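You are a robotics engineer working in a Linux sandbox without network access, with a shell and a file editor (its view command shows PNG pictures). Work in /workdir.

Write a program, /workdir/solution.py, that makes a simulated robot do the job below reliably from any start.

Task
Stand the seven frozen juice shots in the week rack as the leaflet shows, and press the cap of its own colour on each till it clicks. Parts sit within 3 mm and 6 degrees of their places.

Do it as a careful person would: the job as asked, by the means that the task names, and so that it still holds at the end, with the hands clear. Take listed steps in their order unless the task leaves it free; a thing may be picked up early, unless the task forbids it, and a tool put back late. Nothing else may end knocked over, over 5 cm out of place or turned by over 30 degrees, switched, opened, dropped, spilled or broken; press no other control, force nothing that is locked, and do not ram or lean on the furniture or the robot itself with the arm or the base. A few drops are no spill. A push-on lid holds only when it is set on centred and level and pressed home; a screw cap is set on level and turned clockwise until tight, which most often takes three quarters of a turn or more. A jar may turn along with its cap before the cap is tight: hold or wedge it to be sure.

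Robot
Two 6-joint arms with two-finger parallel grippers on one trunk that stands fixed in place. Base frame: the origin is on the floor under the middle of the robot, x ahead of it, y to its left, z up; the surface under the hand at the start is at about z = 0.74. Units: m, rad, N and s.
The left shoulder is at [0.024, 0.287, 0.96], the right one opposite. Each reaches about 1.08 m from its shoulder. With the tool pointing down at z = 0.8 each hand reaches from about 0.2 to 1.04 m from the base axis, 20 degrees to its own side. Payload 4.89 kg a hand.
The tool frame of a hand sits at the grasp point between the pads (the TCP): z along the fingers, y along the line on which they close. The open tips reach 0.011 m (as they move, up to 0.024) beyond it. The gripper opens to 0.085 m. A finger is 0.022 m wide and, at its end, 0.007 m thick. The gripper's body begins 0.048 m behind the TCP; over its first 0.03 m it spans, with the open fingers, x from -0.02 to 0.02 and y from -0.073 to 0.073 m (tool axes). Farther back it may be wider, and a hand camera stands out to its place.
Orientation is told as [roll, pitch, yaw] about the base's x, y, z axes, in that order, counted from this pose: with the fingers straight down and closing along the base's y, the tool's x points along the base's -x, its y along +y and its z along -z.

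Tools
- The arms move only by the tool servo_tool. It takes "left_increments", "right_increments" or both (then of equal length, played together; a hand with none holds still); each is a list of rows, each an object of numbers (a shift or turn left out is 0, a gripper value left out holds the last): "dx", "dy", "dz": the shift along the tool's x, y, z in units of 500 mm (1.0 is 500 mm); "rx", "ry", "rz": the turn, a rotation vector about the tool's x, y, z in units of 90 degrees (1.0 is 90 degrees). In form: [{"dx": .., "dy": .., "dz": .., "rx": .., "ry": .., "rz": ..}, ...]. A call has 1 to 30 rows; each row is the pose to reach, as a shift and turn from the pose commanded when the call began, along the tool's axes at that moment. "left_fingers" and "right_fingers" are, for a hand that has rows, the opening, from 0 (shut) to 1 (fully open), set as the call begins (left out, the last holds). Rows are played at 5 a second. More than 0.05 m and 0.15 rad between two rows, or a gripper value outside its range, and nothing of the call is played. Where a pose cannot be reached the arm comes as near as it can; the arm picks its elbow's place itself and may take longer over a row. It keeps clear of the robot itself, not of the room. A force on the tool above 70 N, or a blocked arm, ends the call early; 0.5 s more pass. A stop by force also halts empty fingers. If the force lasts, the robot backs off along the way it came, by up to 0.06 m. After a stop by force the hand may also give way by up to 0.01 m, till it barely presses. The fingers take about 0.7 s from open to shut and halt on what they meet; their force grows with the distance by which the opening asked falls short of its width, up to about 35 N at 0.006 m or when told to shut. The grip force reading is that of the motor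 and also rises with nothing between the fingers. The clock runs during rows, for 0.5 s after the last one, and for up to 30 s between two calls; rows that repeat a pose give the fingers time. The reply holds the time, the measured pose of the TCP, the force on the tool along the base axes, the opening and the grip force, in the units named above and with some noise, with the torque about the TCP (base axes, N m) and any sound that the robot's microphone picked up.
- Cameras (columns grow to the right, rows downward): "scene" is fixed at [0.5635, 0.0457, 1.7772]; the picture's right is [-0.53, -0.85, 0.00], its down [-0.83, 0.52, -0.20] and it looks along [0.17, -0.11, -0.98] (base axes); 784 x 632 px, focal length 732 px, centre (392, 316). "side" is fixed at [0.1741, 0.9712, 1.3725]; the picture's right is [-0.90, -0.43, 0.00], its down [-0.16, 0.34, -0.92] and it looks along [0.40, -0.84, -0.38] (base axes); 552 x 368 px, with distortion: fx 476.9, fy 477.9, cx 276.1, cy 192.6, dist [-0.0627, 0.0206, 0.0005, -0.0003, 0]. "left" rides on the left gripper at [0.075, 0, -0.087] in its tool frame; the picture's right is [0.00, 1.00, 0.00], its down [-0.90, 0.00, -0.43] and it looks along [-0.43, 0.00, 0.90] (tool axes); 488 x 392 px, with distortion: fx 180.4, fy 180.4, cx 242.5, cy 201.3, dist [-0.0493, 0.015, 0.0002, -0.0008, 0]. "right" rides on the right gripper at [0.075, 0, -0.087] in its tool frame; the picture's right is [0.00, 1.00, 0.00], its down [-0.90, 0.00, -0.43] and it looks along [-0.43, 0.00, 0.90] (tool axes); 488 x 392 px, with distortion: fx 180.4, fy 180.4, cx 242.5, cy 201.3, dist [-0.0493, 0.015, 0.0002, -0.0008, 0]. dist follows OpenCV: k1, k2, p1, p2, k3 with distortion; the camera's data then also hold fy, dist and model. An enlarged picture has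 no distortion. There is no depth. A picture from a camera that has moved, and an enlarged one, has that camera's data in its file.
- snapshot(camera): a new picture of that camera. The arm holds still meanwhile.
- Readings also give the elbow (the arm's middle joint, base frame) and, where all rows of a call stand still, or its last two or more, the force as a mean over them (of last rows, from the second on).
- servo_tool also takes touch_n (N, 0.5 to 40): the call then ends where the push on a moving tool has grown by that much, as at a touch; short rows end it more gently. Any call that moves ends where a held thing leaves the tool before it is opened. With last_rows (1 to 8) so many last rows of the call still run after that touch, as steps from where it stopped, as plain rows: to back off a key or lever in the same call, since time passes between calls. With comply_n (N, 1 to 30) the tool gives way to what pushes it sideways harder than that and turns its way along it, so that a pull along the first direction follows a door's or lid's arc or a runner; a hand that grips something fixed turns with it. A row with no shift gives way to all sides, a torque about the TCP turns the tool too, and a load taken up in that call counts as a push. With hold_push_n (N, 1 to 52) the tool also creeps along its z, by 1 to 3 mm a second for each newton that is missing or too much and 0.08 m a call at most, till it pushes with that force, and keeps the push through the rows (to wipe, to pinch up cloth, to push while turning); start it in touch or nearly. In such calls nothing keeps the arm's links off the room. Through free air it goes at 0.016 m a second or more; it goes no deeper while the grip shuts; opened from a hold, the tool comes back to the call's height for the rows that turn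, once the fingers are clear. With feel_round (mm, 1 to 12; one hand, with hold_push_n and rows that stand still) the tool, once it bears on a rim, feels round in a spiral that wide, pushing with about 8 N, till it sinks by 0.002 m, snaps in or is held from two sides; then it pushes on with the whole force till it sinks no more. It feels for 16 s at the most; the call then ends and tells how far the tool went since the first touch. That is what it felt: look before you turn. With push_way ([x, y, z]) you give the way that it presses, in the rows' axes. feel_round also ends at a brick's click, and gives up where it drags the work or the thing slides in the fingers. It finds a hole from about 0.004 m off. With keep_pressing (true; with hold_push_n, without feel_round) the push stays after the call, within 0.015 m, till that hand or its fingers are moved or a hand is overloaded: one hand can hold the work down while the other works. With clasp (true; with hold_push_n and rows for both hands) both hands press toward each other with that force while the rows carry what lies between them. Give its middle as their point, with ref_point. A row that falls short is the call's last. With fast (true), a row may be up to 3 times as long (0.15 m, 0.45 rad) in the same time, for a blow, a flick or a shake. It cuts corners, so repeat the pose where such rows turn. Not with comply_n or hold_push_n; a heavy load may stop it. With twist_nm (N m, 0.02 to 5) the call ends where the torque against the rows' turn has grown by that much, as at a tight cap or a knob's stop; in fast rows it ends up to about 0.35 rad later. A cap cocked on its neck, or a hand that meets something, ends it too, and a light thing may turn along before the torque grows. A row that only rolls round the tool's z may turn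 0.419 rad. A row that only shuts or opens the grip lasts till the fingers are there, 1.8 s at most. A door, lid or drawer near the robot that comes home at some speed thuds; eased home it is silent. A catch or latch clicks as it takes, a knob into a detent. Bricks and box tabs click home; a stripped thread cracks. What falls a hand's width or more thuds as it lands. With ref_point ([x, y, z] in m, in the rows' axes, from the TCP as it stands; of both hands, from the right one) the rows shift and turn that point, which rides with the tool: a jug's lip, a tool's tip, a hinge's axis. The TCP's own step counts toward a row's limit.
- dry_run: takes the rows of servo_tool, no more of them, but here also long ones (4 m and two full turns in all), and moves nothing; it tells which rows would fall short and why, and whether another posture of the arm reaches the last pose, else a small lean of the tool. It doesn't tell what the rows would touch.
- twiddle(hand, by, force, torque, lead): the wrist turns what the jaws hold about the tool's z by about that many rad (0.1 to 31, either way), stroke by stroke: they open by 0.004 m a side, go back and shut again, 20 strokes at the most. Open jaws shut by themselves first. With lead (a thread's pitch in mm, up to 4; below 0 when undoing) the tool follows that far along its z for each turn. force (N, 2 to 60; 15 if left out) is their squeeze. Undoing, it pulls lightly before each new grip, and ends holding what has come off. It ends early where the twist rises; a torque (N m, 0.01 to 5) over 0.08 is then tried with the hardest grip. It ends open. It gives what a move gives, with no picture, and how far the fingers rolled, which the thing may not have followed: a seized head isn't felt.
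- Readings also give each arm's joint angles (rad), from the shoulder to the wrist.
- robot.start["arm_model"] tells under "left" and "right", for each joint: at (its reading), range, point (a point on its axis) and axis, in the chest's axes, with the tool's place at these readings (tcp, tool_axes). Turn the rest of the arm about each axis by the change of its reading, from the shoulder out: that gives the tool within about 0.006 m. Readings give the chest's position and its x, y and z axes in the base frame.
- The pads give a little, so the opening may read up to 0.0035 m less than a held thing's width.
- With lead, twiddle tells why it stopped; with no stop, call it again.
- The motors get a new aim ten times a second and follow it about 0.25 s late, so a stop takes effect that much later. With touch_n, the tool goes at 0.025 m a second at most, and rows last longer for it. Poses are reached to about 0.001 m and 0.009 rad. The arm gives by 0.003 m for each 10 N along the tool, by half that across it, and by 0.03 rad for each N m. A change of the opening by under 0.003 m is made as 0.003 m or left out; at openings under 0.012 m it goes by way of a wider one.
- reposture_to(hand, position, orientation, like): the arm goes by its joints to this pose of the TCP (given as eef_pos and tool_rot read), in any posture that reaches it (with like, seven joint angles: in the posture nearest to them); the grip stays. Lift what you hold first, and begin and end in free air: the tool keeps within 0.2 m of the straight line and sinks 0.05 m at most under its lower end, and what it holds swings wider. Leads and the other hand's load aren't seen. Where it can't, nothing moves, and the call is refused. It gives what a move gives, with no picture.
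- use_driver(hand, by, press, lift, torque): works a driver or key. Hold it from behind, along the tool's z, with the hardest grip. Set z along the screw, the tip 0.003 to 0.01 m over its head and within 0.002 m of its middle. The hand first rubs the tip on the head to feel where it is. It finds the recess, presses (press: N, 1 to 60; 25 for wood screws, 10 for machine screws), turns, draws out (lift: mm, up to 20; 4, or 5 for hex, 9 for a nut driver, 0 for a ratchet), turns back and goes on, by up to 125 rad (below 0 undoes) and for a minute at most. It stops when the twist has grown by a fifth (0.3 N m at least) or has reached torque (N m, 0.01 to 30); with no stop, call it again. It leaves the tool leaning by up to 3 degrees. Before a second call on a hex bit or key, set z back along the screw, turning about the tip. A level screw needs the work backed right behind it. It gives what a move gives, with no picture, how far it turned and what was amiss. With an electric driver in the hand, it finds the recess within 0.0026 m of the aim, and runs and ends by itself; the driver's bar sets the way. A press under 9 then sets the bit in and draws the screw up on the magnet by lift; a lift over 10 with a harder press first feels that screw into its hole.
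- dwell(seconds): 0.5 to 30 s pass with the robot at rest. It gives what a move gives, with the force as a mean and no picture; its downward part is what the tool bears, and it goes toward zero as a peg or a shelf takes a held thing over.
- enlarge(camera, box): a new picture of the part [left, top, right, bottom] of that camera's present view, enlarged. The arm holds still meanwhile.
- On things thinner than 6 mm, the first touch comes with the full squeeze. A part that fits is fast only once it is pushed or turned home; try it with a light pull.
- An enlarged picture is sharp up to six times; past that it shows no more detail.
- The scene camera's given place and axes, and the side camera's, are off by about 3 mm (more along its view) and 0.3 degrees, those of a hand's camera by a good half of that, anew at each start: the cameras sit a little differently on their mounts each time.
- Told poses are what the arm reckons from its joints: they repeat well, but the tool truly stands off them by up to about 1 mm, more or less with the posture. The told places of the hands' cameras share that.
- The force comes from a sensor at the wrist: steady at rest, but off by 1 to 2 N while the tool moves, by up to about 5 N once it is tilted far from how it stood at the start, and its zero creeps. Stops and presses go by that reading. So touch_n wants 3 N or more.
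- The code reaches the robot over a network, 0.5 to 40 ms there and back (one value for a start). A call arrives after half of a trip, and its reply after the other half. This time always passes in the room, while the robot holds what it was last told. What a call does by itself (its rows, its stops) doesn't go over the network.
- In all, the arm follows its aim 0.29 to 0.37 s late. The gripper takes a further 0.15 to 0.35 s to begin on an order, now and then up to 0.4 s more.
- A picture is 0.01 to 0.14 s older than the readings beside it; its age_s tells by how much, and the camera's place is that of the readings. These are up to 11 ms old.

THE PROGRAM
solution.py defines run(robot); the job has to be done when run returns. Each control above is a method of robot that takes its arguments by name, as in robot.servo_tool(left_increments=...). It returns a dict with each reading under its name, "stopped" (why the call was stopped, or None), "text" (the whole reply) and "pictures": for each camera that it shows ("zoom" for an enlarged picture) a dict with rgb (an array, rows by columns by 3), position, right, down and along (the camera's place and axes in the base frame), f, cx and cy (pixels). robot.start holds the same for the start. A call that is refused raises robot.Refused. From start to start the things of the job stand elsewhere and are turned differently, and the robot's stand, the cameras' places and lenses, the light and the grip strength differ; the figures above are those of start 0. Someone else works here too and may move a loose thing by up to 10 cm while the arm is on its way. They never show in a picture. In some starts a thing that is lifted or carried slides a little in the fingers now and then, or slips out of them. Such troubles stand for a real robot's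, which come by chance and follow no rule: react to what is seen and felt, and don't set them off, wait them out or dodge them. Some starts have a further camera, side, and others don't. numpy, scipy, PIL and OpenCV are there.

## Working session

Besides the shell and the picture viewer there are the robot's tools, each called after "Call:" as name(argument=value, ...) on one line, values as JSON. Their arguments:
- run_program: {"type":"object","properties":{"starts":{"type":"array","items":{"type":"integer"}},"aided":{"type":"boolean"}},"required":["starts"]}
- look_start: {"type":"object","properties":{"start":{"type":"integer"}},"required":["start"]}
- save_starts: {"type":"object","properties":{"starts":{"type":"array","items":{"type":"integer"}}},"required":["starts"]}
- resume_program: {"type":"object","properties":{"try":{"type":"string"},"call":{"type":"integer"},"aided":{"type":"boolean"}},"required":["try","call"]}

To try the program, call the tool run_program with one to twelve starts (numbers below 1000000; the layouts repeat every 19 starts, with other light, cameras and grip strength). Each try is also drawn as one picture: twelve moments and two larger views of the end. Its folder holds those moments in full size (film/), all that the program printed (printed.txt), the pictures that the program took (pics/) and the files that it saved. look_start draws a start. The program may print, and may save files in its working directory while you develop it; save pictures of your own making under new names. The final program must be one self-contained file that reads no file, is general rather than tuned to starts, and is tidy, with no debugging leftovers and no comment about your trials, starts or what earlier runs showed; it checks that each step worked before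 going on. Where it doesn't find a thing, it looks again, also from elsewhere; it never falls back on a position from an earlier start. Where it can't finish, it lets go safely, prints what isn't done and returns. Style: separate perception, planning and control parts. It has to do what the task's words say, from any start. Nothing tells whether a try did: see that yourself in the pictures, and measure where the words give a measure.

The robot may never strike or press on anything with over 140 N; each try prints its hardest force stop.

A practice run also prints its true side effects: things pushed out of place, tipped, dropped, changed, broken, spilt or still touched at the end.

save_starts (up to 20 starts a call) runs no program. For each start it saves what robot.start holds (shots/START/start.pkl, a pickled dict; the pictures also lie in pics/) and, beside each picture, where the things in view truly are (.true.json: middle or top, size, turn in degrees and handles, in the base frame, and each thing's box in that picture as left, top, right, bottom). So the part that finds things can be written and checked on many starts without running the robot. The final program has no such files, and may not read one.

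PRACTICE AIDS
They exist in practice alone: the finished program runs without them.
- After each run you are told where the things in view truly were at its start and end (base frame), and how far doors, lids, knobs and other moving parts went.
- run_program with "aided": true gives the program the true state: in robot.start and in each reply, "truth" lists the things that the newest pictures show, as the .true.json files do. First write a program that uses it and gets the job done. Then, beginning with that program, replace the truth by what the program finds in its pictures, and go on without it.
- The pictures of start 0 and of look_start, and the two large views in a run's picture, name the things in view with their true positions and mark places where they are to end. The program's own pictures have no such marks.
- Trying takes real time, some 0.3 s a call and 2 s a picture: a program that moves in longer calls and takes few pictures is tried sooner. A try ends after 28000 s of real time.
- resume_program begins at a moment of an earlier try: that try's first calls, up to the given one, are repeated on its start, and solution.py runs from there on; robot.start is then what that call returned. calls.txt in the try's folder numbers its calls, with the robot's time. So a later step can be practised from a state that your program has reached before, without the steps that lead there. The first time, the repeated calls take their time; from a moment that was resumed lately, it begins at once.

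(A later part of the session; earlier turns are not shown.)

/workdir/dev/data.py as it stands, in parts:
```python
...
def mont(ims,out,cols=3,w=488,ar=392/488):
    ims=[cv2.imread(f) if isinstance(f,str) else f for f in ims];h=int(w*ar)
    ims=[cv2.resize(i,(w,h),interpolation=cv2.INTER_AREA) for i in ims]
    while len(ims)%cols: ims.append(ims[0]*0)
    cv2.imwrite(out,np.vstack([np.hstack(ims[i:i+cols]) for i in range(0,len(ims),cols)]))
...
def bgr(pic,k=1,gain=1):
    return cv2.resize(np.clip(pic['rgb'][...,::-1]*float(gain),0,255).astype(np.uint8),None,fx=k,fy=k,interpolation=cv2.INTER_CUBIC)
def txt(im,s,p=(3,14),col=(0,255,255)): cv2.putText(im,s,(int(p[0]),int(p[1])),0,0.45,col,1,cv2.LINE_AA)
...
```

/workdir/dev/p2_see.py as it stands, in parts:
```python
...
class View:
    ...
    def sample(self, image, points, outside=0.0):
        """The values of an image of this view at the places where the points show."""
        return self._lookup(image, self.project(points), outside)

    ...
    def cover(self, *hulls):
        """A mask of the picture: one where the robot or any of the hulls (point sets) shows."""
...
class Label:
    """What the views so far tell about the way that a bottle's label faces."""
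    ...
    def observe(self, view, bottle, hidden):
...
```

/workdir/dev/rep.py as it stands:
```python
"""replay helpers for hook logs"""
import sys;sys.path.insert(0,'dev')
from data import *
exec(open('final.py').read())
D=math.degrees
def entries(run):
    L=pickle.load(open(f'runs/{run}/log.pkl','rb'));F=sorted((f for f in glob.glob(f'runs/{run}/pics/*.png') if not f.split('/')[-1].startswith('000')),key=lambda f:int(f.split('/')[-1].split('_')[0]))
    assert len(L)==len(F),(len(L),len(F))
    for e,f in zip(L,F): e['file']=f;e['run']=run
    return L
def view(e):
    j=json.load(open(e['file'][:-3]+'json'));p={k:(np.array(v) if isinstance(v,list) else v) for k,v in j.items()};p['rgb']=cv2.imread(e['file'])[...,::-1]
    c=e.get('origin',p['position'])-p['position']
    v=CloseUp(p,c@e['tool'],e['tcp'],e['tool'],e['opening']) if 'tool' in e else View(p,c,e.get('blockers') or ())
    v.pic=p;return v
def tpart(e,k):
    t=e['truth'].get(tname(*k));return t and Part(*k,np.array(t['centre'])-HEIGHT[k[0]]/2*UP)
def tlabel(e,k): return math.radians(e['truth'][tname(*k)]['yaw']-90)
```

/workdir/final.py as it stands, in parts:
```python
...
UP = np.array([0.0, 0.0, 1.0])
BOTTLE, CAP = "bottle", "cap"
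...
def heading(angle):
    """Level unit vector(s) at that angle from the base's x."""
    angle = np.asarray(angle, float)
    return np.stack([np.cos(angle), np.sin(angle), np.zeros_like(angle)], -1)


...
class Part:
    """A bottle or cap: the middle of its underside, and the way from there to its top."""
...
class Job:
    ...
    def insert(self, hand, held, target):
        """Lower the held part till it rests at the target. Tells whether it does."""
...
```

```bash
cd /workdir; awk -F'[][]' '($2>=9 && $2<=62)' runs/016_start19/trace.txt | cut -c1-165;  awk -F'[][]' '($2>=9 && $2<=56)' runs/015_start104/trace.txt | cut -c1-165; python3 - <<'E'
import sys;sys.path.insert(0,'dev')
from rep import *
L=entries('016_start19');ims=[]
for e in L:
    if 9<e['n']<45 and 'tool' in e:
        im=bgr(view(e).pic);txt(im,f"{e['n']} {e['truth']['ginger shot bottle']['yaw']}");ims.append(im)
mont(ims[:8],'v/lab.png',4,400)
E
```

```text
[9] yellow bottle t=71
[11]   recognise yellow bottle 0.02 standing 0.64 lying 0.34 err(-0.9 0.6 0.0) lab 0 doubt 2
[11]  hop left tilt 10>10 yaw -40>-0 cost 0.2 seat True
[13]   confirm 0.012 standing 0.61 d(-0.2 0.4 0.0) err(-1.1 0.9 0.0) lab 0 doubt 2
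[18]   confirm 0.005 standing 0.60 d(-0.2 0.0 0.0) err(-1.3 0.9 0.0) lab -0 doubt 2
[22]   held held 0.63 rack 0.83 hole 0.84 err(0.2 0.4 -0.8) lab -2 seat err(0.5 1.1) REL(0.3 0.7)
[26]   insert True miss (-0.2 0.1 -0.3)
[30]   confirm 0.005 standing 0.66 d(-0.4 0.4 0.0) err(-0.2 0.7 0.0) lab -3 doubt 3
[32]   confirm 0.006 standing 0.62 d(-0.6 0.6 0.0) err(-0.8 1.3 0.0) lab -5 doubt 5
[34]   confirm 0.006 standing 0.62 d(0.0 0.0 0.0) err(-0.8 1.3 0.0) lab -13 doubt 4
[36]   confirm 0.006 standing 0.62 d(0.0 0.0 0.0) err(-0.8 1.3 0.0) lab -16 doubt 3
[36] >>> yellow bottle: its label does not face the front
[38] yellow bottle t=114
[41]   recognise yellow bottle 0.02 standing 0.43 lying 0.43 standing 0.65 err(-0.3 0.5 0.0) lab -1 doubt 0
[41]  hop left tilt 10>10 yaw -25>-26 cost 0.2 seat True
[45]   confirm 0.012 standing 0.64 d(-0.4 0.7 0.0) err(-0.6 1.2 0.0) lab -1 doubt 0
[50]   confirm 0.005 standing 0.60 d(-0.4 0.0 0.0) err(-1.0 1.2 0.0) lab -1 doubt 0
[54]   held held 0.62 rack 0.79 hole 0.85 err(-0.8 0.2 -0.0) lab -11 seat err(0.4 1.1) REL(1.1 0.9)
[56]   insert True miss (-0.3 -0.2 -0.4)
[60]   confirm 0.005 standing 0.64 d(-0.2 0.8 0.0) err(-1.2 1.1 0.0) lab -2 doubt 1
[62] green bottle t=160
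[9] yellow bottle t=72
[11]   recognise yellow bottle 0.02 standing 0.67 lying 0.42 err(-0.7 -0.6 0.0) lab 4 doubt 81
[13]   confirm 0.006 standing 0.69 d(2.2 -0.4 0.0) err(1.6 -0.9 0.0) lab 1 doubt 7
[15]   confirm 0.006 standing 0.62 d(-0.7 0.7 0.0) err(0.8 -0.2 0.0) lab 17 doubt 3
[15]  hop left tilt 0>0 yaw -95>59 cost 0.5 seat True
[17]   confirm 0.012 standing 0.63 d(0.2 -0.2 0.0) err(1.0 -0.4 0.0) lab 23 doubt 5
[19]   confirm 0.005 standing 0.42 d(-0.4 -0.2 0.0) err(0.6 -0.6 0.0) lab 20 doubt 2
[24]   held held 0.66 rack 0.87 hole 0.88 err(-1.2 -0.9 0.0) lab 19 seat err(-1.4 -0.8) REL(-0.2 0.1)
[28]   insert True miss (0.0 0.2 0.0)
[32]   confirm 0.005 standing 0.68 d(-0.9 -0.9 0.0) err(-0.5 -1.5 0.0) lab 2 doubt 2
[32] >>> yellow bottle: its label does not face the front
[34] yellow bottle t=139
[36]   recognise yellow bottle 0.02 standing 0.40 lying 0.43 standing 0.63 err(1.0 -0.7 0.0) lab 2 doubt 2
[36]  hop left tilt 0>0 yaw -30>-19 cost 0.0 seat True
[39]   confirm 0.012 standing 0.69 d(-0.9 0.6 0.0) err(0.1 -0.2 0.0) lab 1 doubt 1
[44]   confirm 0.005 standing 0.64 d(0.4 -0.2 0.0) err(0.4 -0.3 0.0) lab 1 doubt 0
[48]   held held 0.68 rack 0.86 hole 0.89 err(-0.1 -0.1 -0.2) lab -0 seat err(-0.4 0.4) REL(-0.3 0.4)
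[50]   insert True miss (-0.1 -0.1 0.3)
[54]   confirm 0.005 standing 0.70 d(0.0 0.2 0.0) err(-0.6 -0.3 0.0) lab 0 doubt 1
[56] green bottle t=179
```

View /workdir/v/lab.png

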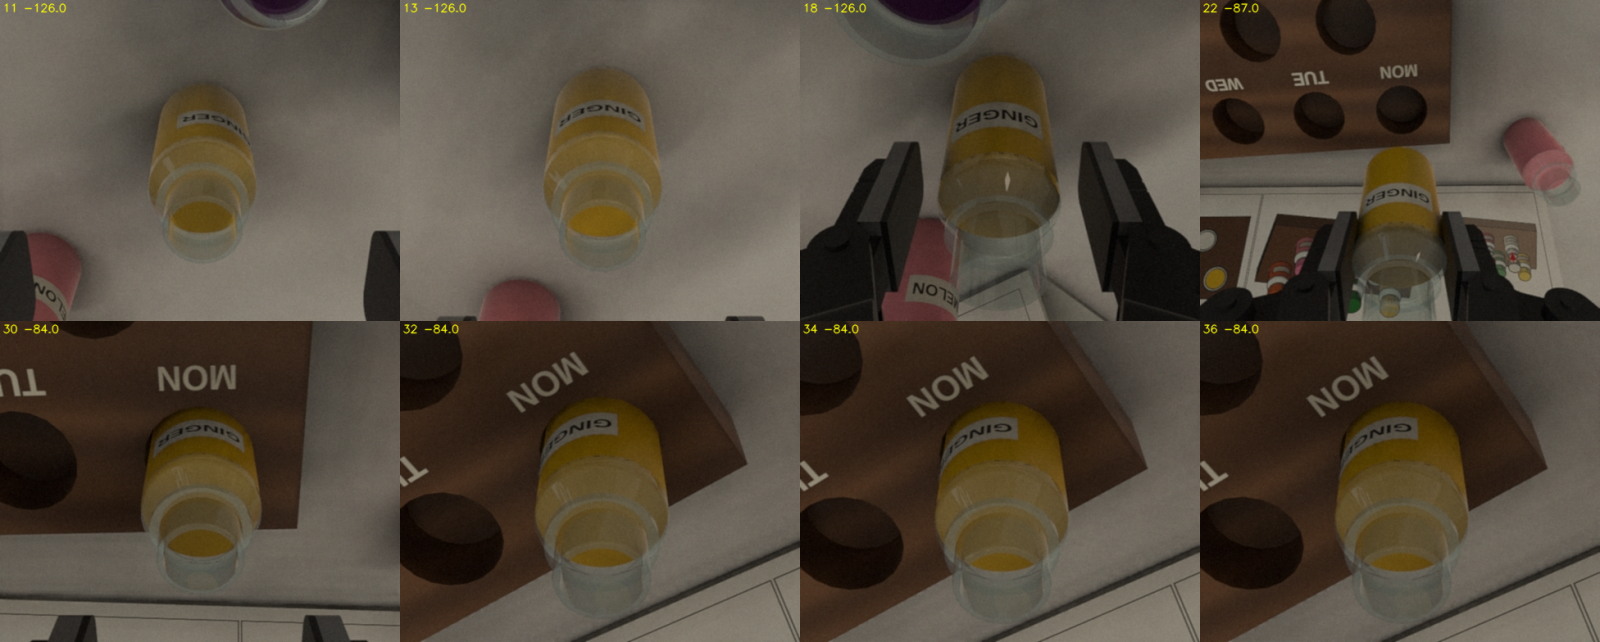

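```bash
cd /workdir; cat > dev/t46.py <<'E'
import sys;sys.path.insert(0,'dev')
from rep import *
rows=[]
for run,ns in(('016_start19',(11,30,32,54)),('015_start104',(13,15,17,19))):
  for e in entries(run):
    if e['n'] in ns:
        v=view(e);k=(BOTTLE,'yellow');b=Part(*(e['res'] if e['tag']!='held' else e['part']));tl=tlabel(e,k)
        W=tl+np.radians(np.arange(-120,120,0.5));Z=np.linspace(0.06,0.018,84)
        P=b.base+0.0178*heading(W)[None]+Z[:,None,None]*UP
        im=np.clip(v.sample(v.rgb,P)*1.5,0,255).astype(np.uint8)[...,::-1].copy()
        im=cv2.resize(im,None,fx=1.6,fy=1.6)
        for z in(0.028,0.031,0.035,0.043,0.047,0.05): y=int((0.06-z)/0.042*im.shape[0]);cv2.line(im,(0,y),(20,y),(0,255,255))
        L=Label('yellow');L.observe(v,b,v.cover());g=np.full((60,im.shape[1],3),255,np.uint8)
        for i,w in enumerate(W): cv2.circle(g,(int(i*1.6),int(30-25*L.votes[int(round(D(w)))%360])),1,(0,0,0))
        cv2.line(g,(0,30),(900,30),(200,200,200))
        txt(im,f"{run} {e['n']}");rows.append(np.vstack([im,g]))
cv2.imwrite('v/lab2.png',np.vstack([np.hstack(rows[i:i+2]) for i in range(0,len(rows),2)]))
E
python3 dev/t46.py
```

```text
(no output)
```

View /workdir/v/lab2.png

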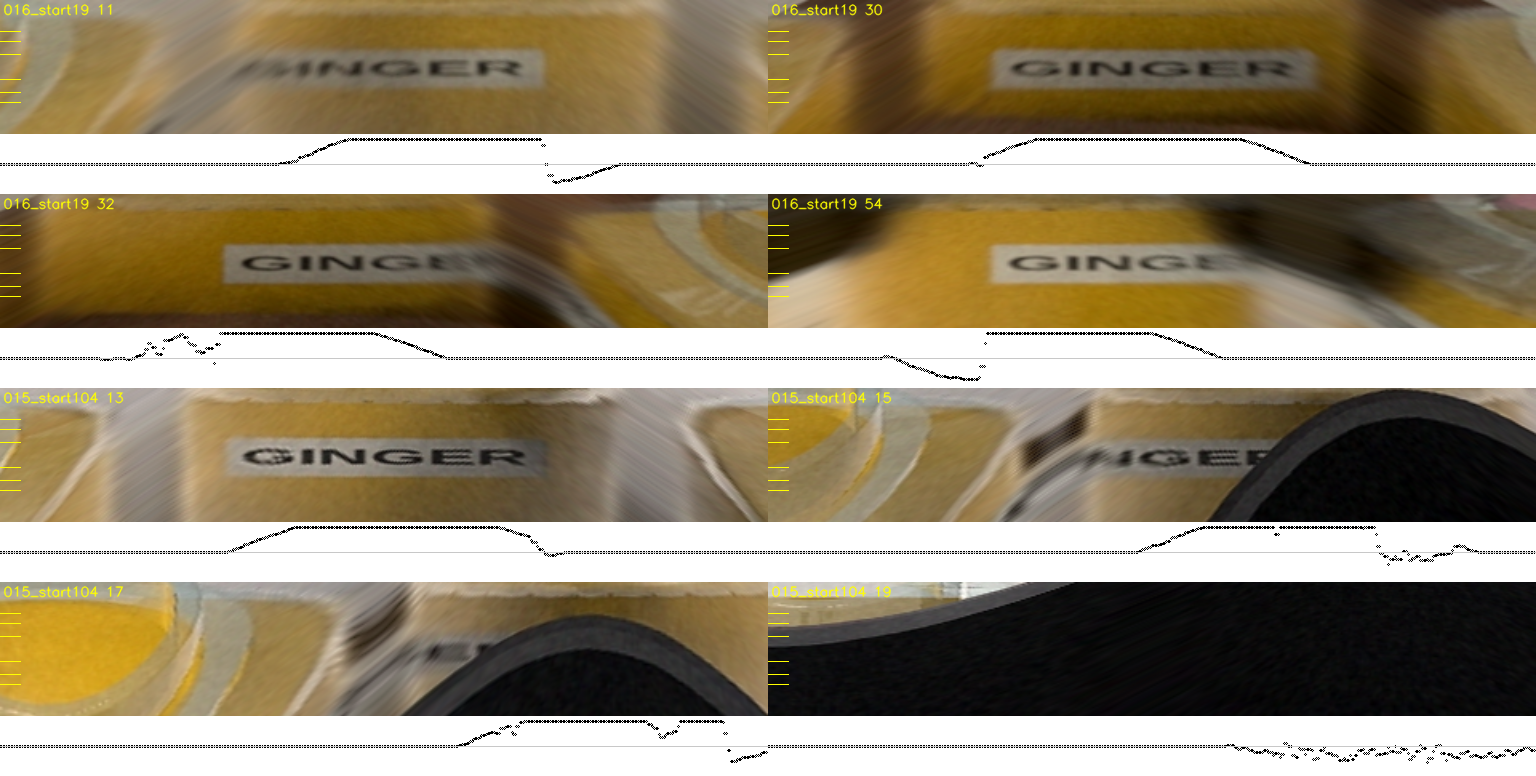

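```bash
cd /workdir && cat dev/build.sh && wc -l dev/p*.py && cat dev/p1_const.py
```

```text
#!/bin/bash
# usage: build.sh [hook files]
cd /workdir && cat dev/p1_const.py dev/p2_see.py dev/p3_plan.py dev/p4_ctrl.py dev/p5_job.py > final.py && cat final.py "$@" > solution.py && python3 -c "import ast;ast.parse(open('solution.py').read())" && wc -l solution.py
   179 dev/p1_const.py
   833 dev/p2_see.py
   477 dev/p2a.py
   456 dev/p3_plan.py
   116 dev/p4_ctrl.py
   426 dev/p5_job.py
    37 dev/plan_test.py
  2524 total
"""Stand seven juice shots in the week rack as the leaflet shows and press their caps on.

After the shapes of the things, the program has four parts: perception (pictures to places),
planning (places to hand poses), control (hand poses to robot calls) and the job, which ties
them together. Lengths are in metres, angles in radians and places in the robot's base frame.
"""
import contextlib
import itertools
import math
from collections import Counter
from dataclasses import dataclass, field, replace
from functools import cached_property

import cv2
import numpy as np
from scipy import ndimage, optimize
from scipy.spatial.transform import Rotation

# ======================================================================================
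# Shapes
# ======================================================================================

TABLE = 0.74
UP = np.array([0.0, 0.0, 1.0])

BOTTLE, CAP = "bottle", "cap"
RADIUS = {BOTTLE: 0.0175, CAP: 0.015}
HEIGHT = {BOTTLE: 0.082, CAP: 0.016}
SHOULDER, NECK_RADIUS = 0.065, 0.0127   # a bottle is this slim above that height
CAP_SEAT = 0.069                        # a closed cap's rim above its bottle's base

RACK_HALF = np.array([0.125, 0.064])
RACK_TOP = TABLE + 0.030
HOLE_FLOOR = TABLE + 0.008
HOLE_RADIUS = 0.0185
HOLES = np.array([(-0.09, 0.035), (-0.03, 0.035), (0.03, 0.035), (0.09, 0.035),    # MON to THU
                  (-0.06, -0.024), (0.0, -0.024), (0.06, -0.024)])                 # FRI to SUN
ROWS = ((0, 1, 2, 3), (4, 5, 6))        # the leaflet's order: a row's bottles, then its caps

LEAFLET_WIDTH, LEAFLET_LENGTH, LEAFLET_SLOPE = 0.418, 0.322, math.radians(66.5)
LEAFLET_DEPTH = 0.20                    # with the stand behind it
CLUTTER_TOP = TABLE + 0.11              # nothing else in the working area is taller

FULL_OPENING = 0.085
CAMERA = np.array([0.075, 0.0, -0.087])     # a hand's camera, in the tool frame
CAMERA_AXES = np.array([(0.0, 1.0, 0.0), (-0.9, 0.0, -0.43), (-0.43, 0.0, 0.9)])


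def wrap(angle):
    return (angle + np.pi) % (2 * np.pi) - np.pi


def heading(angle):
    """Level unit vector(s) at that angle from the base's x."""
    angle = np.asarray(angle, float)
    return np.stack([np.cos(angle), np.sin(angle), np.zeros_like(angle)], -1)


def bearing(way):
    return np.arctan2(way[..., 1], way[..., 0])


def unit(v):
    return v / np.maximum(np.linalg.norm(v, axis=-1, keepdims=True), 1e-12)


def distance(a, b):
    return np.linalg.norm(a - b, axis=-1)


@dataclass
class Frame:
    """A place and turn on the table: the rack's middle or the leaflet's lower edge."""
    x: float
    y: float
    yaw: float

    def to_base(self, local, z):
        local = np.asarray(local, float)
        return (np.array([self.x, self.y, 0.0]) + local[..., :1] * heading(self.yaw)
                + local[..., 1:2] * heading(self.yaw + np.pi / 2) + np.multiply.outer(z, UP))

    def to_local(self, points):
        d = np.asarray(points)[..., :2] - (self.x, self.y)
        c, s = math.cos(self.yaw), math.sin(self.yaw)
        return np.stack([c * d[..., 0] + s * d[..., 1], c * d[..., 1] - s * d[..., 0]], -1)


@dataclass
class Part:
    """A bottle or cap: the middle of its underside, and the way from there to its top."""
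    kind: str
    colour: str
    base: np.ndarray
    axis: np.ndarray = field(default_factory=UP.copy)
    label: "Label" = None

    @property
    def key(self):
        return self.kind, self.colour

    @property
    def middle(self):
        return self.base + self.axis * HEIGHT[self.kind] / 2

    @property
    def upright(self):
        return self.axis[2] > 0.7

    @property
    def lying(self):
        return abs(self.axis[2]) <= 0.7

    @property
    def foot(self):
        """The point under its middle on the surface that it rests on."""
        return self.middle - UP * (RADIUS[self.kind] if self.lying else HEIGHT[self.kind] / 2)

    @property
    def top(self):
        return 2 * self.middle - self.foot

    def width(self, way):
        """Its width along a direction that is square to its axis, or along it."""
        return HEIGHT[self.kind] if abs(way @ self.axis) > 0.7 else 2 * RADIUS[self.kind]

    def moved_to(self, foot):
        return replace(self, base=self.base + foot - self.foot)

    def flipped(self):
        return replace(self, base=self.base + HEIGHT[self.kind] * self.axis, axis=-self.axis)

    def to_tool(self, tcp, axes):
        return replace(self, base=(self.base - tcp) @ axes, axis=self.axis @ axes)

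    def to_base(self, tcp, axes):
        return replace(self, base=tcp + axes @ self.base, axis=axes @ self.axis)

    def ring(self, radius, height, count=16):
        """Points on a circle round the part's axis."""
        across = unit(np.cross(self.axis, (0.0, 1.0, 0.0) if abs(self.axis[1]) < 0.9 else UP))
        turn = np.arange(count)[:, None] * 2 * np.pi / count
        return (self.base + height * self.axis
                + radius * (np.cos(turn) * across + np.sin(turn) * np.cross(self.axis, across)))


def finger_tip(opening):
    """How far the finger tips reach beyond the TCP: they move on an arc."""
    return math.sqrt(0.057 ** 2 - (opening / 2 - 0.005) ** 2) - 0.0325


def finger_balls(opening):
    """The fingers as balls (x, y, z, radius) in the tool frame."""
    half, tip = opening / 2, finger_tip(opening)
    balls = [(x, half + 0.0035, tip - 0.0035, 0.0037) for x in (-0.0075, 0, 0.0075)]
    for x, back in itertools.product((-0.0045, 0.0045), (0.0125, 0.021, 0.030, 0.038)):
        balls.append((x, half + 0.0072, tip - back, 0.0072))
    for x in (-0.007, 0.007):
        for share in np.linspace(0, 1, 5):
            y = half + 0.0265 + share * (0.0195 - 0.55 * half)
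            balls.append((x, y, tip - 0.049 - 0.042 * share, 0.008))
        balls.append((x, half + 0.016, tip - 0.049, 0.008))
        balls.append((1.5 * x, half + 0.003, tip - 0.066, 0.010))
    return np.vstack([balls, np.multiply(balls, (1, -1, 1, 1))])


def hand_balls(opening):
    """The whole hand, with its camera, as balls in the tool frame."""
    body = [(0, 0, z, 0.041) for z in (-0.09, -0.13, -0.17, -0.21)]
    body += [(0.081, 0, -0.111, 0.023), (0.05, 0, -0.13, 0.012), (-0.042, 0, -0.11, 0.026)]
    return np.vstack([body, finger_balls(opening)])


def part_balls(part):
    """A bottle or cap as balls."""
    radius, height = RADIUS[part.kind], HEIGHT[part.kind]
    levels = np.linspace(0.005, height - 0.005, 5 if part.kind == BOTTLE else 2)
    points = np.vstack([part.ring(radius - 0.004, z, 10) for z in levels])
    return np.column_stack([points, np.full(len(points), 0.005)])
```

```bash
cd /workdir && sed -n 1,420p dev/p2_see.py
```

```text
# ======================================================================================
# Perception
# ======================================================================================

EDGE_CONTRAST = 0.085       # colour step, against the light round it, that counts half
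LEVER = 0.1                 # in a fit, a frame's turn counts as the way of a point this far out
CORNERS = np.array([(-1, -1), (1, -1), (1, 1), (-1, 1)])
BALL_POINTS = 1.1 * unit(np.array([p for p in itertools.product((-1, 0, 1), repeat=3) if any(p)]))

# A part's profile (radius, height), and the edges that show of it: its side wall (radius,
# from, to) and rings (radius, height, whether they show all round).
PROFILE = {BOTTLE: ((0.0175, 0.0), (0.0175, 0.056), (0.0115, 0.082)),
           CAP: ((0.015, 0.0), (0.015, 0.016))}
SIDE_WALL = {BOTTLE: (0.0174, 0.0014, 0.0557), CAP: (0.0148, 0.0, 0.0153)}
RINGS = {BOTTLE: ((0.0175, 0.0545, False), (0.0142, 0.0665, False), (0.0097, 0.082, True)),
         CAP: ((0.0145, 0.016, False),)}
NECK_SIDE = np.array([(0.0175, 0.058), (0.0142, 0.0665), (0.0117, 0.068), (0.0117, 0.082)])
CAP_BORE = 0.0118

# Log colours of a bottle and of a cap against the table's.
TONES = {"yellow": ((0.0, -0.16, -0.91), (0.15, 0.01, -1.39)),
         "green": ((-0.76, -0.48, -0.83), (-0.93, -0.29, -0.8)),
         "purple": ((-0.74, -0.91, -0.66), (-0.54, -0.93, -0.21)),
         "orange": ((-0.01, -0.55, -0.91), (0.16, -0.49, -1.34)),
         "white": ((0.02, 0.06, 0.04), (0.18, 0.21, 0.23)),
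         "red": ((-0.34, -0.95, -0.91), (-0.01, -1.11, -1.08)),
         "pink": ((0.03, -0.31, -0.24), (0.18, -0.29, -0.04))}
HUES = {"yellow": (68, 98), "green": (98, 180), "purple": (-75, -10), "orange": (37, 68),
        "red": (10, 36), "pink": (-10, 38)}    # in degrees, whatever the light

SEARCH_AREA = (0.74, -0.03), (0.4, 0.55)    # middle and half size of the table's working area
KNOWN_SPAN = 0.02                           # how far a part may be from where it was sighted
LEAST_MERIT = 0.25                          # of a sighting in a wide view
LEAST_SUPPORT = {BOTTLE: 0.36, CAP: 0.5}    # of a part's outline in a close view
LEAST_FRAME_SUPPORT = 0.7                   # of the rack's or the leaflet's outline
MOVED_RACK_SUPPORT = 0.75                   # of the rack's outline at a new place
LEAST_HOLE_SUPPORT = 0.66                   # of the rim of an empty hole

# The edges of the open left-hand finger that a hand's camera sees, in the tool frame.
FINGER_EDGES = np.array([((0.011, 0.0435, 0.0079), (0.011, 0.048, 0.0079)),
                         ((0.009, 0.0419, 0.009), (-0.008, 0.0419, 0.009)),
                         ((-0.011, 0.0429, 0.005), (-0.011, 0.0429, -0.026)),
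                         ((0.011, 0.0495, 0.006), (0.011, 0.0495, -0.026)),
                         ((0.011, 0.045, -0.0263), (0.011, 0.049, -0.0263)),
                         ((-0.011, 0.0432, -0.0261), (-0.011, 0.046, -0.0261))])

# The leaflet's plan of the rack "from above", with a dot for each day.
LEAFLET_AXES = np.array([(1, 0, 0), (0, math.cos(LEAFLET_SLOPE), math.sin(LEAFLET_SLOPE))])
PLAN_MIDDLE, PLAN_HALF = np.array([0.1218, 0.0713]), np.array([0.0683, 0.038])
PLAN_DOTS = PLAN_MIDDLE + HOLES * PLAN_HALF / RACK_HALF
PLAN_DOT_RADIUS = 0.009


# ---- Pictures ------------------------------------------------------------------------

def camera_axes(picture):
    return np.array([picture["right"], picture["down"], picture["along"]])


class View:
    """A picture with its camera; blockers are the hulls of the robot's parts in front of it."""

    def __init__(self, picture, correction=0.0, blockers=()):
        self.rgb = picture["rgb"].astype(np.float32)
        self.origin = np.array(picture["position"]) + correction
        self.axes = camera_axes(picture)
        self.focal = np.array([picture["f"], picture.get("fy", picture["f"])])
        self.centre = np.array([picture["cx"], picture["cy"]]) - 0.5
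        self.blockers = list(blockers)
        if "dist" in picture:
            lens = np.column_stack([np.vstack([np.diag(self.focal), (0, 0)]), (*self.centre, 1)])
            self.rgb = cv2.undistort(self.rgb, lens, np.array(picture["dist"]))
        self._smooth = cv2.GaussianBlur(self.rgb, None, 0.7)
        self._slopes = {}

    def project(self, points):
        local = (points - self.origin) @ self.axes.T
        return self.centre + self.focal * local[..., :2] / np.maximum(local[..., 2:], 1e-3)

    def pixel_size(self, point):
        return distance(point, self.origin) / self.focal[0]

    def sample(self, image, points, outside=0.0):
        """The values of an image of this view at the places where the points show."""
        return self._lookup(image, self.project(points), outside)

    @staticmethod
    def _lookup(image, pixels, outside=0.0):
        flat = pixels.reshape(-1, 2).astype(np.float32)
        padded = np.pad(flat, ((0, -len(flat) % 1024), (0, 0))).reshape(-1, 1024, 2)
        values = cv2.remap(image, padded, None, cv2.INTER_LINEAR, borderValue=(outside,) * 4)
        return values.reshape(-1, *image.shape[2:])[:len(flat)].reshape(
            *pixels.shape[:-1], *image.shape[2:])

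    def tones(self, points):
        """Log colours at the points, in which a change of light is a mere shift."""
        return np.log(self.sample(self._smooth, points) + 6)

    @cached_property
    def off_table(self):
        """A mask of the picture: one where it shows something other than bare table."""
        small = cv2.resize(self.rgb, None, fx=1 / 8, fy=1 / 8, interpolation=cv2.INTER_AREA)
        table = cv2.resize(cv2.medianBlur(np.uint8(small), 25), self.rgb.shape[1::-1])
        tone = np.log((self._smooth + 6) / (table + 6.0))
        edge = np.linalg.norm(np.dstack(self.slopes(0.7)), axis=2)
        return np.float32((np.ptp(tone, axis=2) > 0.25) | (tone.mean(2) < -0.9) | (edge > 0.15))

    def cover(self, *hulls):
        """A mask of the picture: one where the robot or any of the hulls (point sets) shows."""
        mask = np.zeros(self.rgb.shape[:2], np.uint8)
        for hull in (*self.blockers, *hulls):
            ahead = hull[(hull - self.origin) @ self.axes[2] > 0.02]
            if len(ahead):
                cv2.fillConvexPoly(mask, cv2.convexHull(np.int32(self.project(ahead) + 0.5)), 1)
        return mask.astype(np.float32)

    def slopes(self, blur):
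        """The picture's colour steps along its columns and rows, at a blur in pixels."""
        blur = 2 ** (round(2 * math.log2(max(blur, 0.7))) / 2)
        if blur not in self._slopes:
            smooth = cv2.GaussianBlur(self.rgb, None, blur)
            gain = 2.5 * math.hypot(blur, 0.8) / (cv2.blur(self.rgb.max(2), (61, 61)) + 40)
            self._slopes[blur] = [cv2.Sobel(smooth, -1, *way, scale=1 / 8) * gain[..., None]
                                  for way in ((1, 0), (0, 1))]
        return self._slopes[blur]

    def support(self, strokes, blur, hidden):
        """How well the picture's edges follow each outline (a set of strokes), from 0 to 1."""
        ends = self.project(strokes).astype(np.float32)
        run = ends[..., 1, :] - ends[..., 0, :]
        length = np.linalg.norm(run, axis=-1) + 1e-6
        pixels = ends[..., 0, :] + np.multiply.outer(np.float32([1 / 6, 1 / 2, 5 / 6]), run)
        across, down = (self._lookup(slope, pixels).mean(0) for slope in self.slopes(blur))
        contrast = np.linalg.norm(across * run[..., 1:] - down * run[..., :1], axis=-1) / length
        seen = length * (1 - self._lookup(hidden, pixels[1], outside=1.0))
        found = (seen * contrast / (contrast + EDGE_CONTRAST)).sum(-1)
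        return found / np.maximum(seen.sum(-1), 0.6 * length.sum(-1))


class CloseUp(View):
    """A picture from a hand's camera, with the pose that the hand had for it."""

    def __init__(self, picture, correction, tcp, tool, opening):
        fingers = finger_balls(opening)
        super().__init__(picture, tool @ correction,
                         ball_hulls(tcp + fingers[:, :3] @ tool.T, fingers[:, 3]))
        self.tcp, self.tool = tcp, tool
        self.table = self._light_grey()     # the table's log colour

    def _light_grey(self):
        tones = np.log(self._smooth[::4, ::4].reshape(-1, 3) + 6)
        purity, brightness = np.ptp(tones, axis=1), tones.mean(1)
        greyish = purity <= max(np.percentile(purity, 20), 0.35)
        low, high = np.percentile(brightness[greyish], (60, 90))
        return np.median(tones[greyish & (brightness >= low) & (brightness <= high)], 0)


class HandCamera:
    """The camera on a hand. It learns from the fingers how far it sits from its told place."""

    def __init__(self, robot, hand):
        self.robot, self.hand = robot, hand
        self.lens = robot.start["pictures"][hand.side]
        self.place = (self.lens["position"] - hand.tcp) @ hand.axes
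        self.axes = camera_axes(self.lens) @ hand.axes
        self.correction = np.zeros(3)
        self._table_tones = []      # one for each view; not every view shows the table

    def look(self, point, radius):
        """An enlarged view of what lies within radius of the point."""
        hand, lens = self.hand, self.lens
        local = self.axes @ ((point - hand.tcp) @ hand.axes - self.place)
        size = np.array(lens["rgb"].shape[1::-1])
        half = size * np.clip(lens["f"] * radius / local[2] / size[1], 0.084, 0.48)
        middle = np.clip((lens["cx"], lens["cy"]) + lens["f"] * local[:2] / local[2],
                         half, size - half)
        box = [int(edge) for edge in (*(middle - half), *(middle + half))]
        picture = self.robot.enlarge(camera=hand.side, box=box)["pictures"]["zoom"]
        tool = camera_axes(picture).T @ self.axes
        view = CloseUp(picture, self.correction, picture["position"] - tool @ self.place, tool,
                       hand.opening)
        self._table_tones.append(view.table)
        view.table = np.median(self._table_tones, 0)
        return view

    def calibrate(self):
        """Measure the camera's place by the fully open fingers. Tells whether they were seen."""
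        view = self.look(self.hand.tcp, 0.055)
        strokes = np.concatenate([segment(*edge * (1, side, 1), 6)
                                  for edge in FINGER_EDGES for side in (-1, 1)])

        def outline(shift):
            return view.tcp + (strokes + shift[..., None, None, :]) @ view.tool.T

        shift, support = fit(view, outline, np.zeros(3), np.full(3, 0.007), 0.001,
                             finest=0.0001)[0]
        if support > 0.55:
            self.correction = self.correction - shift
        return support > 0.55


# ---- Outlines, and fitting them to a picture -----------------------------------------

def fit(view, outline, start, span, step, hidden=None, keep=3, finest=0.0002):
    """The parameters within span of start at which an outline best matches the picture.

    outline turns arrays of parameters (lengths, or angles times a lever) into strokes.
    Gives the best few fits with their support, the best first.
    """
    hidden = np.zeros_like(view.rgb[..., 0]) if hidden is None else hidden
    start = np.asarray(start, float)
    pixel = view.pixel_size(outline(start).mean((0, 1)))

    def support(trials):
        flat = trials.reshape(-1, len(start))
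        return np.concatenate([view.support(outline(flat[i:i + 2000]), 0.6 * step / pixel, hidden)
                               for i in range(0, len(flat), 2000)]).reshape(trials.shape[:-1])

    def offsets(counts):
        return np.stack(np.meshgrid(*(np.arange(-n, n + 1) for n in counts), indexing="ij"), -1)

    grid = start + step * offsets(np.round(np.asarray(span) / step))
    scores = support(grid)
    peaks = (scores == ndimage.maximum_filter(scores, 3)) & (scores >= 0.2 * scores.max())
    best = grid[peaks][np.argsort(-scores[peaks])[:keep]]
    around = offsets([1] * len(start)).reshape(-1, len(start))
    while step > finest:
        step /= 2
        for _ in range(2):
            trials = best[:, None] + step * around
            scores = support(trials)
            best = trials[np.arange(len(best)), scores.argmax(1)]
    return sorted(zip(best, scores.max(1)), key=lambda found: -found[1])


def best_of(fits):
    return max(fits, key=lambda found: found[1])


def strokes_through(points):
    return np.stack([points[..., :-1, :], points[..., 1:, :]], -2)


def segment(a, b, count):
    share = np.linspace(0, 1, count + 1)[:, None]
    return strokes_through(a[..., None, :] + share * (b - a)[..., None, :])


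def polygon(corners, spacing):
    return np.concatenate([segment(a, b, max(1, round(distance(a, b) / spacing)))
                           for a, b in zip(corners, np.roll(corners, -1, 0))])


def arc(centre, first, second, radius, start, end, count):
    """Strokes along a circle whose angles count from the direction first toward second."""
    angle = (np.multiply.outer(start, np.linspace(1, 0, count + 1))
             + np.multiply.outer(end, np.linspace(0, 1, count + 1)))[..., None]
    bulge = 1 + (angle[..., 1:2, :] - angle[..., :1, :]) ** 2 / 12
    ring = np.cos(angle) * first[..., None, :] + np.sin(angle) * second[..., None, :]
    return strokes_through(centre[..., None, :] + radius * bulge * ring)


def part_outline(kind, base, axis, eye, detail, sunk=0.0):
    """The edges that a bottle or cap shows to a camera at eye; sunk is how deep it stands."""
    radius, low, high = SIDE_WALL[kind]
    along = ((eye - base) * axis).sum(-1, keepdims=True)
    sideways = eye - base - along * axis + 1e-9
    toward = unit(sideways)
    beside = np.cross(axis, toward)
    edge = np.arccos(np.minimum(radius / np.linalg.norm(sideways, axis=-1), 1))
    foot, top = base + max(low, sunk) * axis, base + high * axis
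    near_end = np.where(along > high / 2, top, foot)
    lines = [arc(near_end, toward, beside, radius, edge, 2 * np.pi - edge, 8 * detail)]
    if not sunk:
        lines.append(arc(foot, toward, beside, radius, -edge, edge, 6 * detail))
    for angle in (edge[..., None], -edge[..., None]):
        out = radius * (np.cos(angle) * toward + np.sin(angle) * beside)
        lines.append(segment(foot + out, top + out, (3 if kind == BOTTLE else 1) * detail))
    for ring_radius, height, whole in RINGS[kind]:
        half = np.pi if whole else edge
        lines.append(arc(base + height * axis, toward, beside, ring_radius, -half, half,
                         (8 if whole else 5) * detail))
    return np.concatenate(lines, -3)


def standing(kind, view, level, detail):
    """The outline of an upright part on a level, by its x and y."""
    sunk = RACK_TOP - level if kind == BOTTLE and abs(level - HOLE_FLOOR) < 0.002 else 0.0

    def outline(xy):
        return part_outline(kind, xy @ np.eye(2, 3) + level * UP, UP, view.origin, detail, sunk)
    return outline


def fit_frame(view, strokes, frame, span, step, hidden, keep=3):
    """Fits near a frame of the strokes that are given in it; span is (x, y, turn)."""
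    def outline(values):
        yaw = values[..., 2, None, None] / LEVER
        return ((values * (1, 1, 0))[..., None, None, :] + strokes[..., 2:] * UP
                + strokes[..., :1] * heading(yaw) + strokes[..., 1:2] * heading(yaw + np.pi / 2))

    found = fit(view, outline, (frame.x, frame.y, frame.yaw * LEVER),
                np.multiply(span, (1, 1, LEVER)), step, hidden, keep)
    return [(Frame(x, y, wrap(turn / LEVER)), support) for (x, y, turn), support in found]


def part_hull(part, margin=0.0):
    """Points whose convex hull is the part."""
    return np.vstack([part.ring(radius + margin, height + math.copysign(margin, height - 0.001))
                      for radius, height in PROFILE[part.kind]])


def rack_hull(rack, margin=0.0):
    return np.vstack([rack.to_base((RACK_HALF + margin) * CORNERS, z) for z in (TABLE, RACK_TOP)])


def leaflet_hull(leaflet, margin=0.0):
    half = np.array([LEAFLET_WIDTH, LEAFLET_LENGTH]) / 2
    corners = on_leaflet((half + margin) * CORNERS + (0, half[1]))
    return leaflet.to_base(corners[:, :2], corners[:, 2])


def ball_hulls(centres, radii):
    return list(centres[:, None] + radii[:, None, None] * BALL_POINTS)


# ---- Colours -------------------------------------------------------------------------

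def table_tone(view, part):
    """The table's log colour round a part, and the share of the places there that show it."""
    ground = Part(part.kind, part.colour, np.append(part.middle[:2], TABLE))
    tones = view.tones(np.vstack([ground.ring(radius, 0.0) for radius in (0.032, 0.04, 0.048)]))
    brightness = tones.mean(1)
    low, high = np.percentile(brightness, (50, 90))
    table = np.median(tones[(brightness >= low) & (brightness <= high)], 0)
    plain = (np.ptp(tones - table, axis=1) < 0.15) & (brightness - table.mean() > -0.5)
    return table, plain.mean()


def part_tone(view, part, table):
    """A part's purest log colour against the table's, and how uneven its colour is."""
    heights = (0.012, 0.026, 0.04, 0.054) if part.kind == BOTTLE else (HEIGHT[CAP],)
    tones = view.tones(np.vstack([part.ring(radius, height) for height in heights
                                  for radius in (0.003, 0.007, 0.011)])) - table
    purity = np.ptp(tones, axis=1)
    uneven = distance(np.exp(tones), np.exp(np.median(tones, 0))).mean()
    return tones[purity >= np.percentile(purity, 60)].mean(0), uneven


def colour_miss(tone, kind, colour):
    """How far a tone is from a colour, be it paler or deeper, lighter or darker."""
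    def weighted(v):
        return v - 0.7 * np.mean(v)

    seen, usual = weighted(tone), weighted(np.array(TONES[colour][kind == CAP]))
    return distance(seen, np.clip(seen @ usual / (usual @ usual), 0.5, 1.5) * usual)


def has_colour(view, part, table):
    """Whether what shows at the part's place is of the part's colour."""
    tone, _ = part_tone(view, part, table)
    misses = {colour: colour_miss(tone, part.kind, colour) for colour in TONES}
    return misses[part.colour] < min(min(misses.values()) + 0.13, 0.4)


def chroma(tones):
    """Log colours as complex numbers, whose angle is their hue."""
    red, green, blue = np.moveaxis(tones, -1, 0)
    return red - green + 1j * ((red + green) / 2 - blue)


def may_have_colour(view, part, hidden):
    """Whether the side that a part turns to a close view shows the part's hue."""
    heights = (0.012, 0.024, 0.029, 0.049) if part.kind == BOTTLE else (0.004, 0.012)
    points = np.vstack([part.ring(RADIUS[part.kind], height, 24) for height in heights])
    outward, toward = (unit(np.cross(way - part.base, part.axis)) for way in (points, view.origin))
    points = points[outward @ toward > 0.5]
    if part.kind == CAP:
        near_face = HEIGHT[CAP] * ((view.origin - part.middle) @ part.axis > 0)
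        points = np.vstack([points, part.ring(0.0133, near_face)])
    points = points[view.sample(hidden, points, outside=1.0) < 0.5]
    if len(points) < 6:
        return False
    tone = np.median(view.tones(points) - view.table, 0)
    usual = np.array(TONES[part.colour][part.kind == CAP])
    if tone.max() < usual.max() - 0.85:
        return False
    if part.colour not in HUES:
        return abs(chroma(tone)) < 0.17
    low, high = HUES[part.colour]
    return (low < np.angle(chroma(tone), deg=True) < high
            and abs(chroma(tone)) > 0.3 * abs(chroma(usual)))


# ---- The leaflet and the rack --------------------------------------------------------

def on_leaflet(places):
    """Places on the leaflet (across, up its slope) as points in the leaflet's frame."""
    return np.asarray(places) @ LEAFLET_AXES + TABLE * UP


def find_leaflet(view):
    """The leaflet, found by its plan of the rack, and its support."""
    corners, hidden = on_leaflet(PLAN_MIDDLE + PLAN_HALF * CORNERS), view.cover()
    guesses = fit_frame(view, polygon(corners, 0.025), Frame(1.0, 0.0, -np.pi / 2),
                        (0.25, 0.35, 0.35), 0.012, hidden, keep=10)
    dots = [arc(dot, *LEAFLET_AXES, PLAN_DOT_RADIUS, 0.0, 2 * np.pi, 8)
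            for dot in on_leaflet(PLAN_DOTS)]
    strokes = np.concatenate([polygon(corners, 0.012), *dots])
    return best_of(fit_frame(view, strokes, guess, (0.016, 0.016, 0.08), 0.004, hidden)[0]
                   for guess, _ in guesses)


def read_leaflet(view, leaflet):
    """The colour that the leaflet's plan shows for each hole, or None if that is unclear."""
    points = on_leaflet(PLAN_DOTS[:, None] + 0.003 * CORNERS)
    tones = view.tones(leaflet.to_base(points[..., :2], points[..., 2])).mean(1)
    tones += TONES["white"][1] - tones[tones.min(1).argmax()]
```

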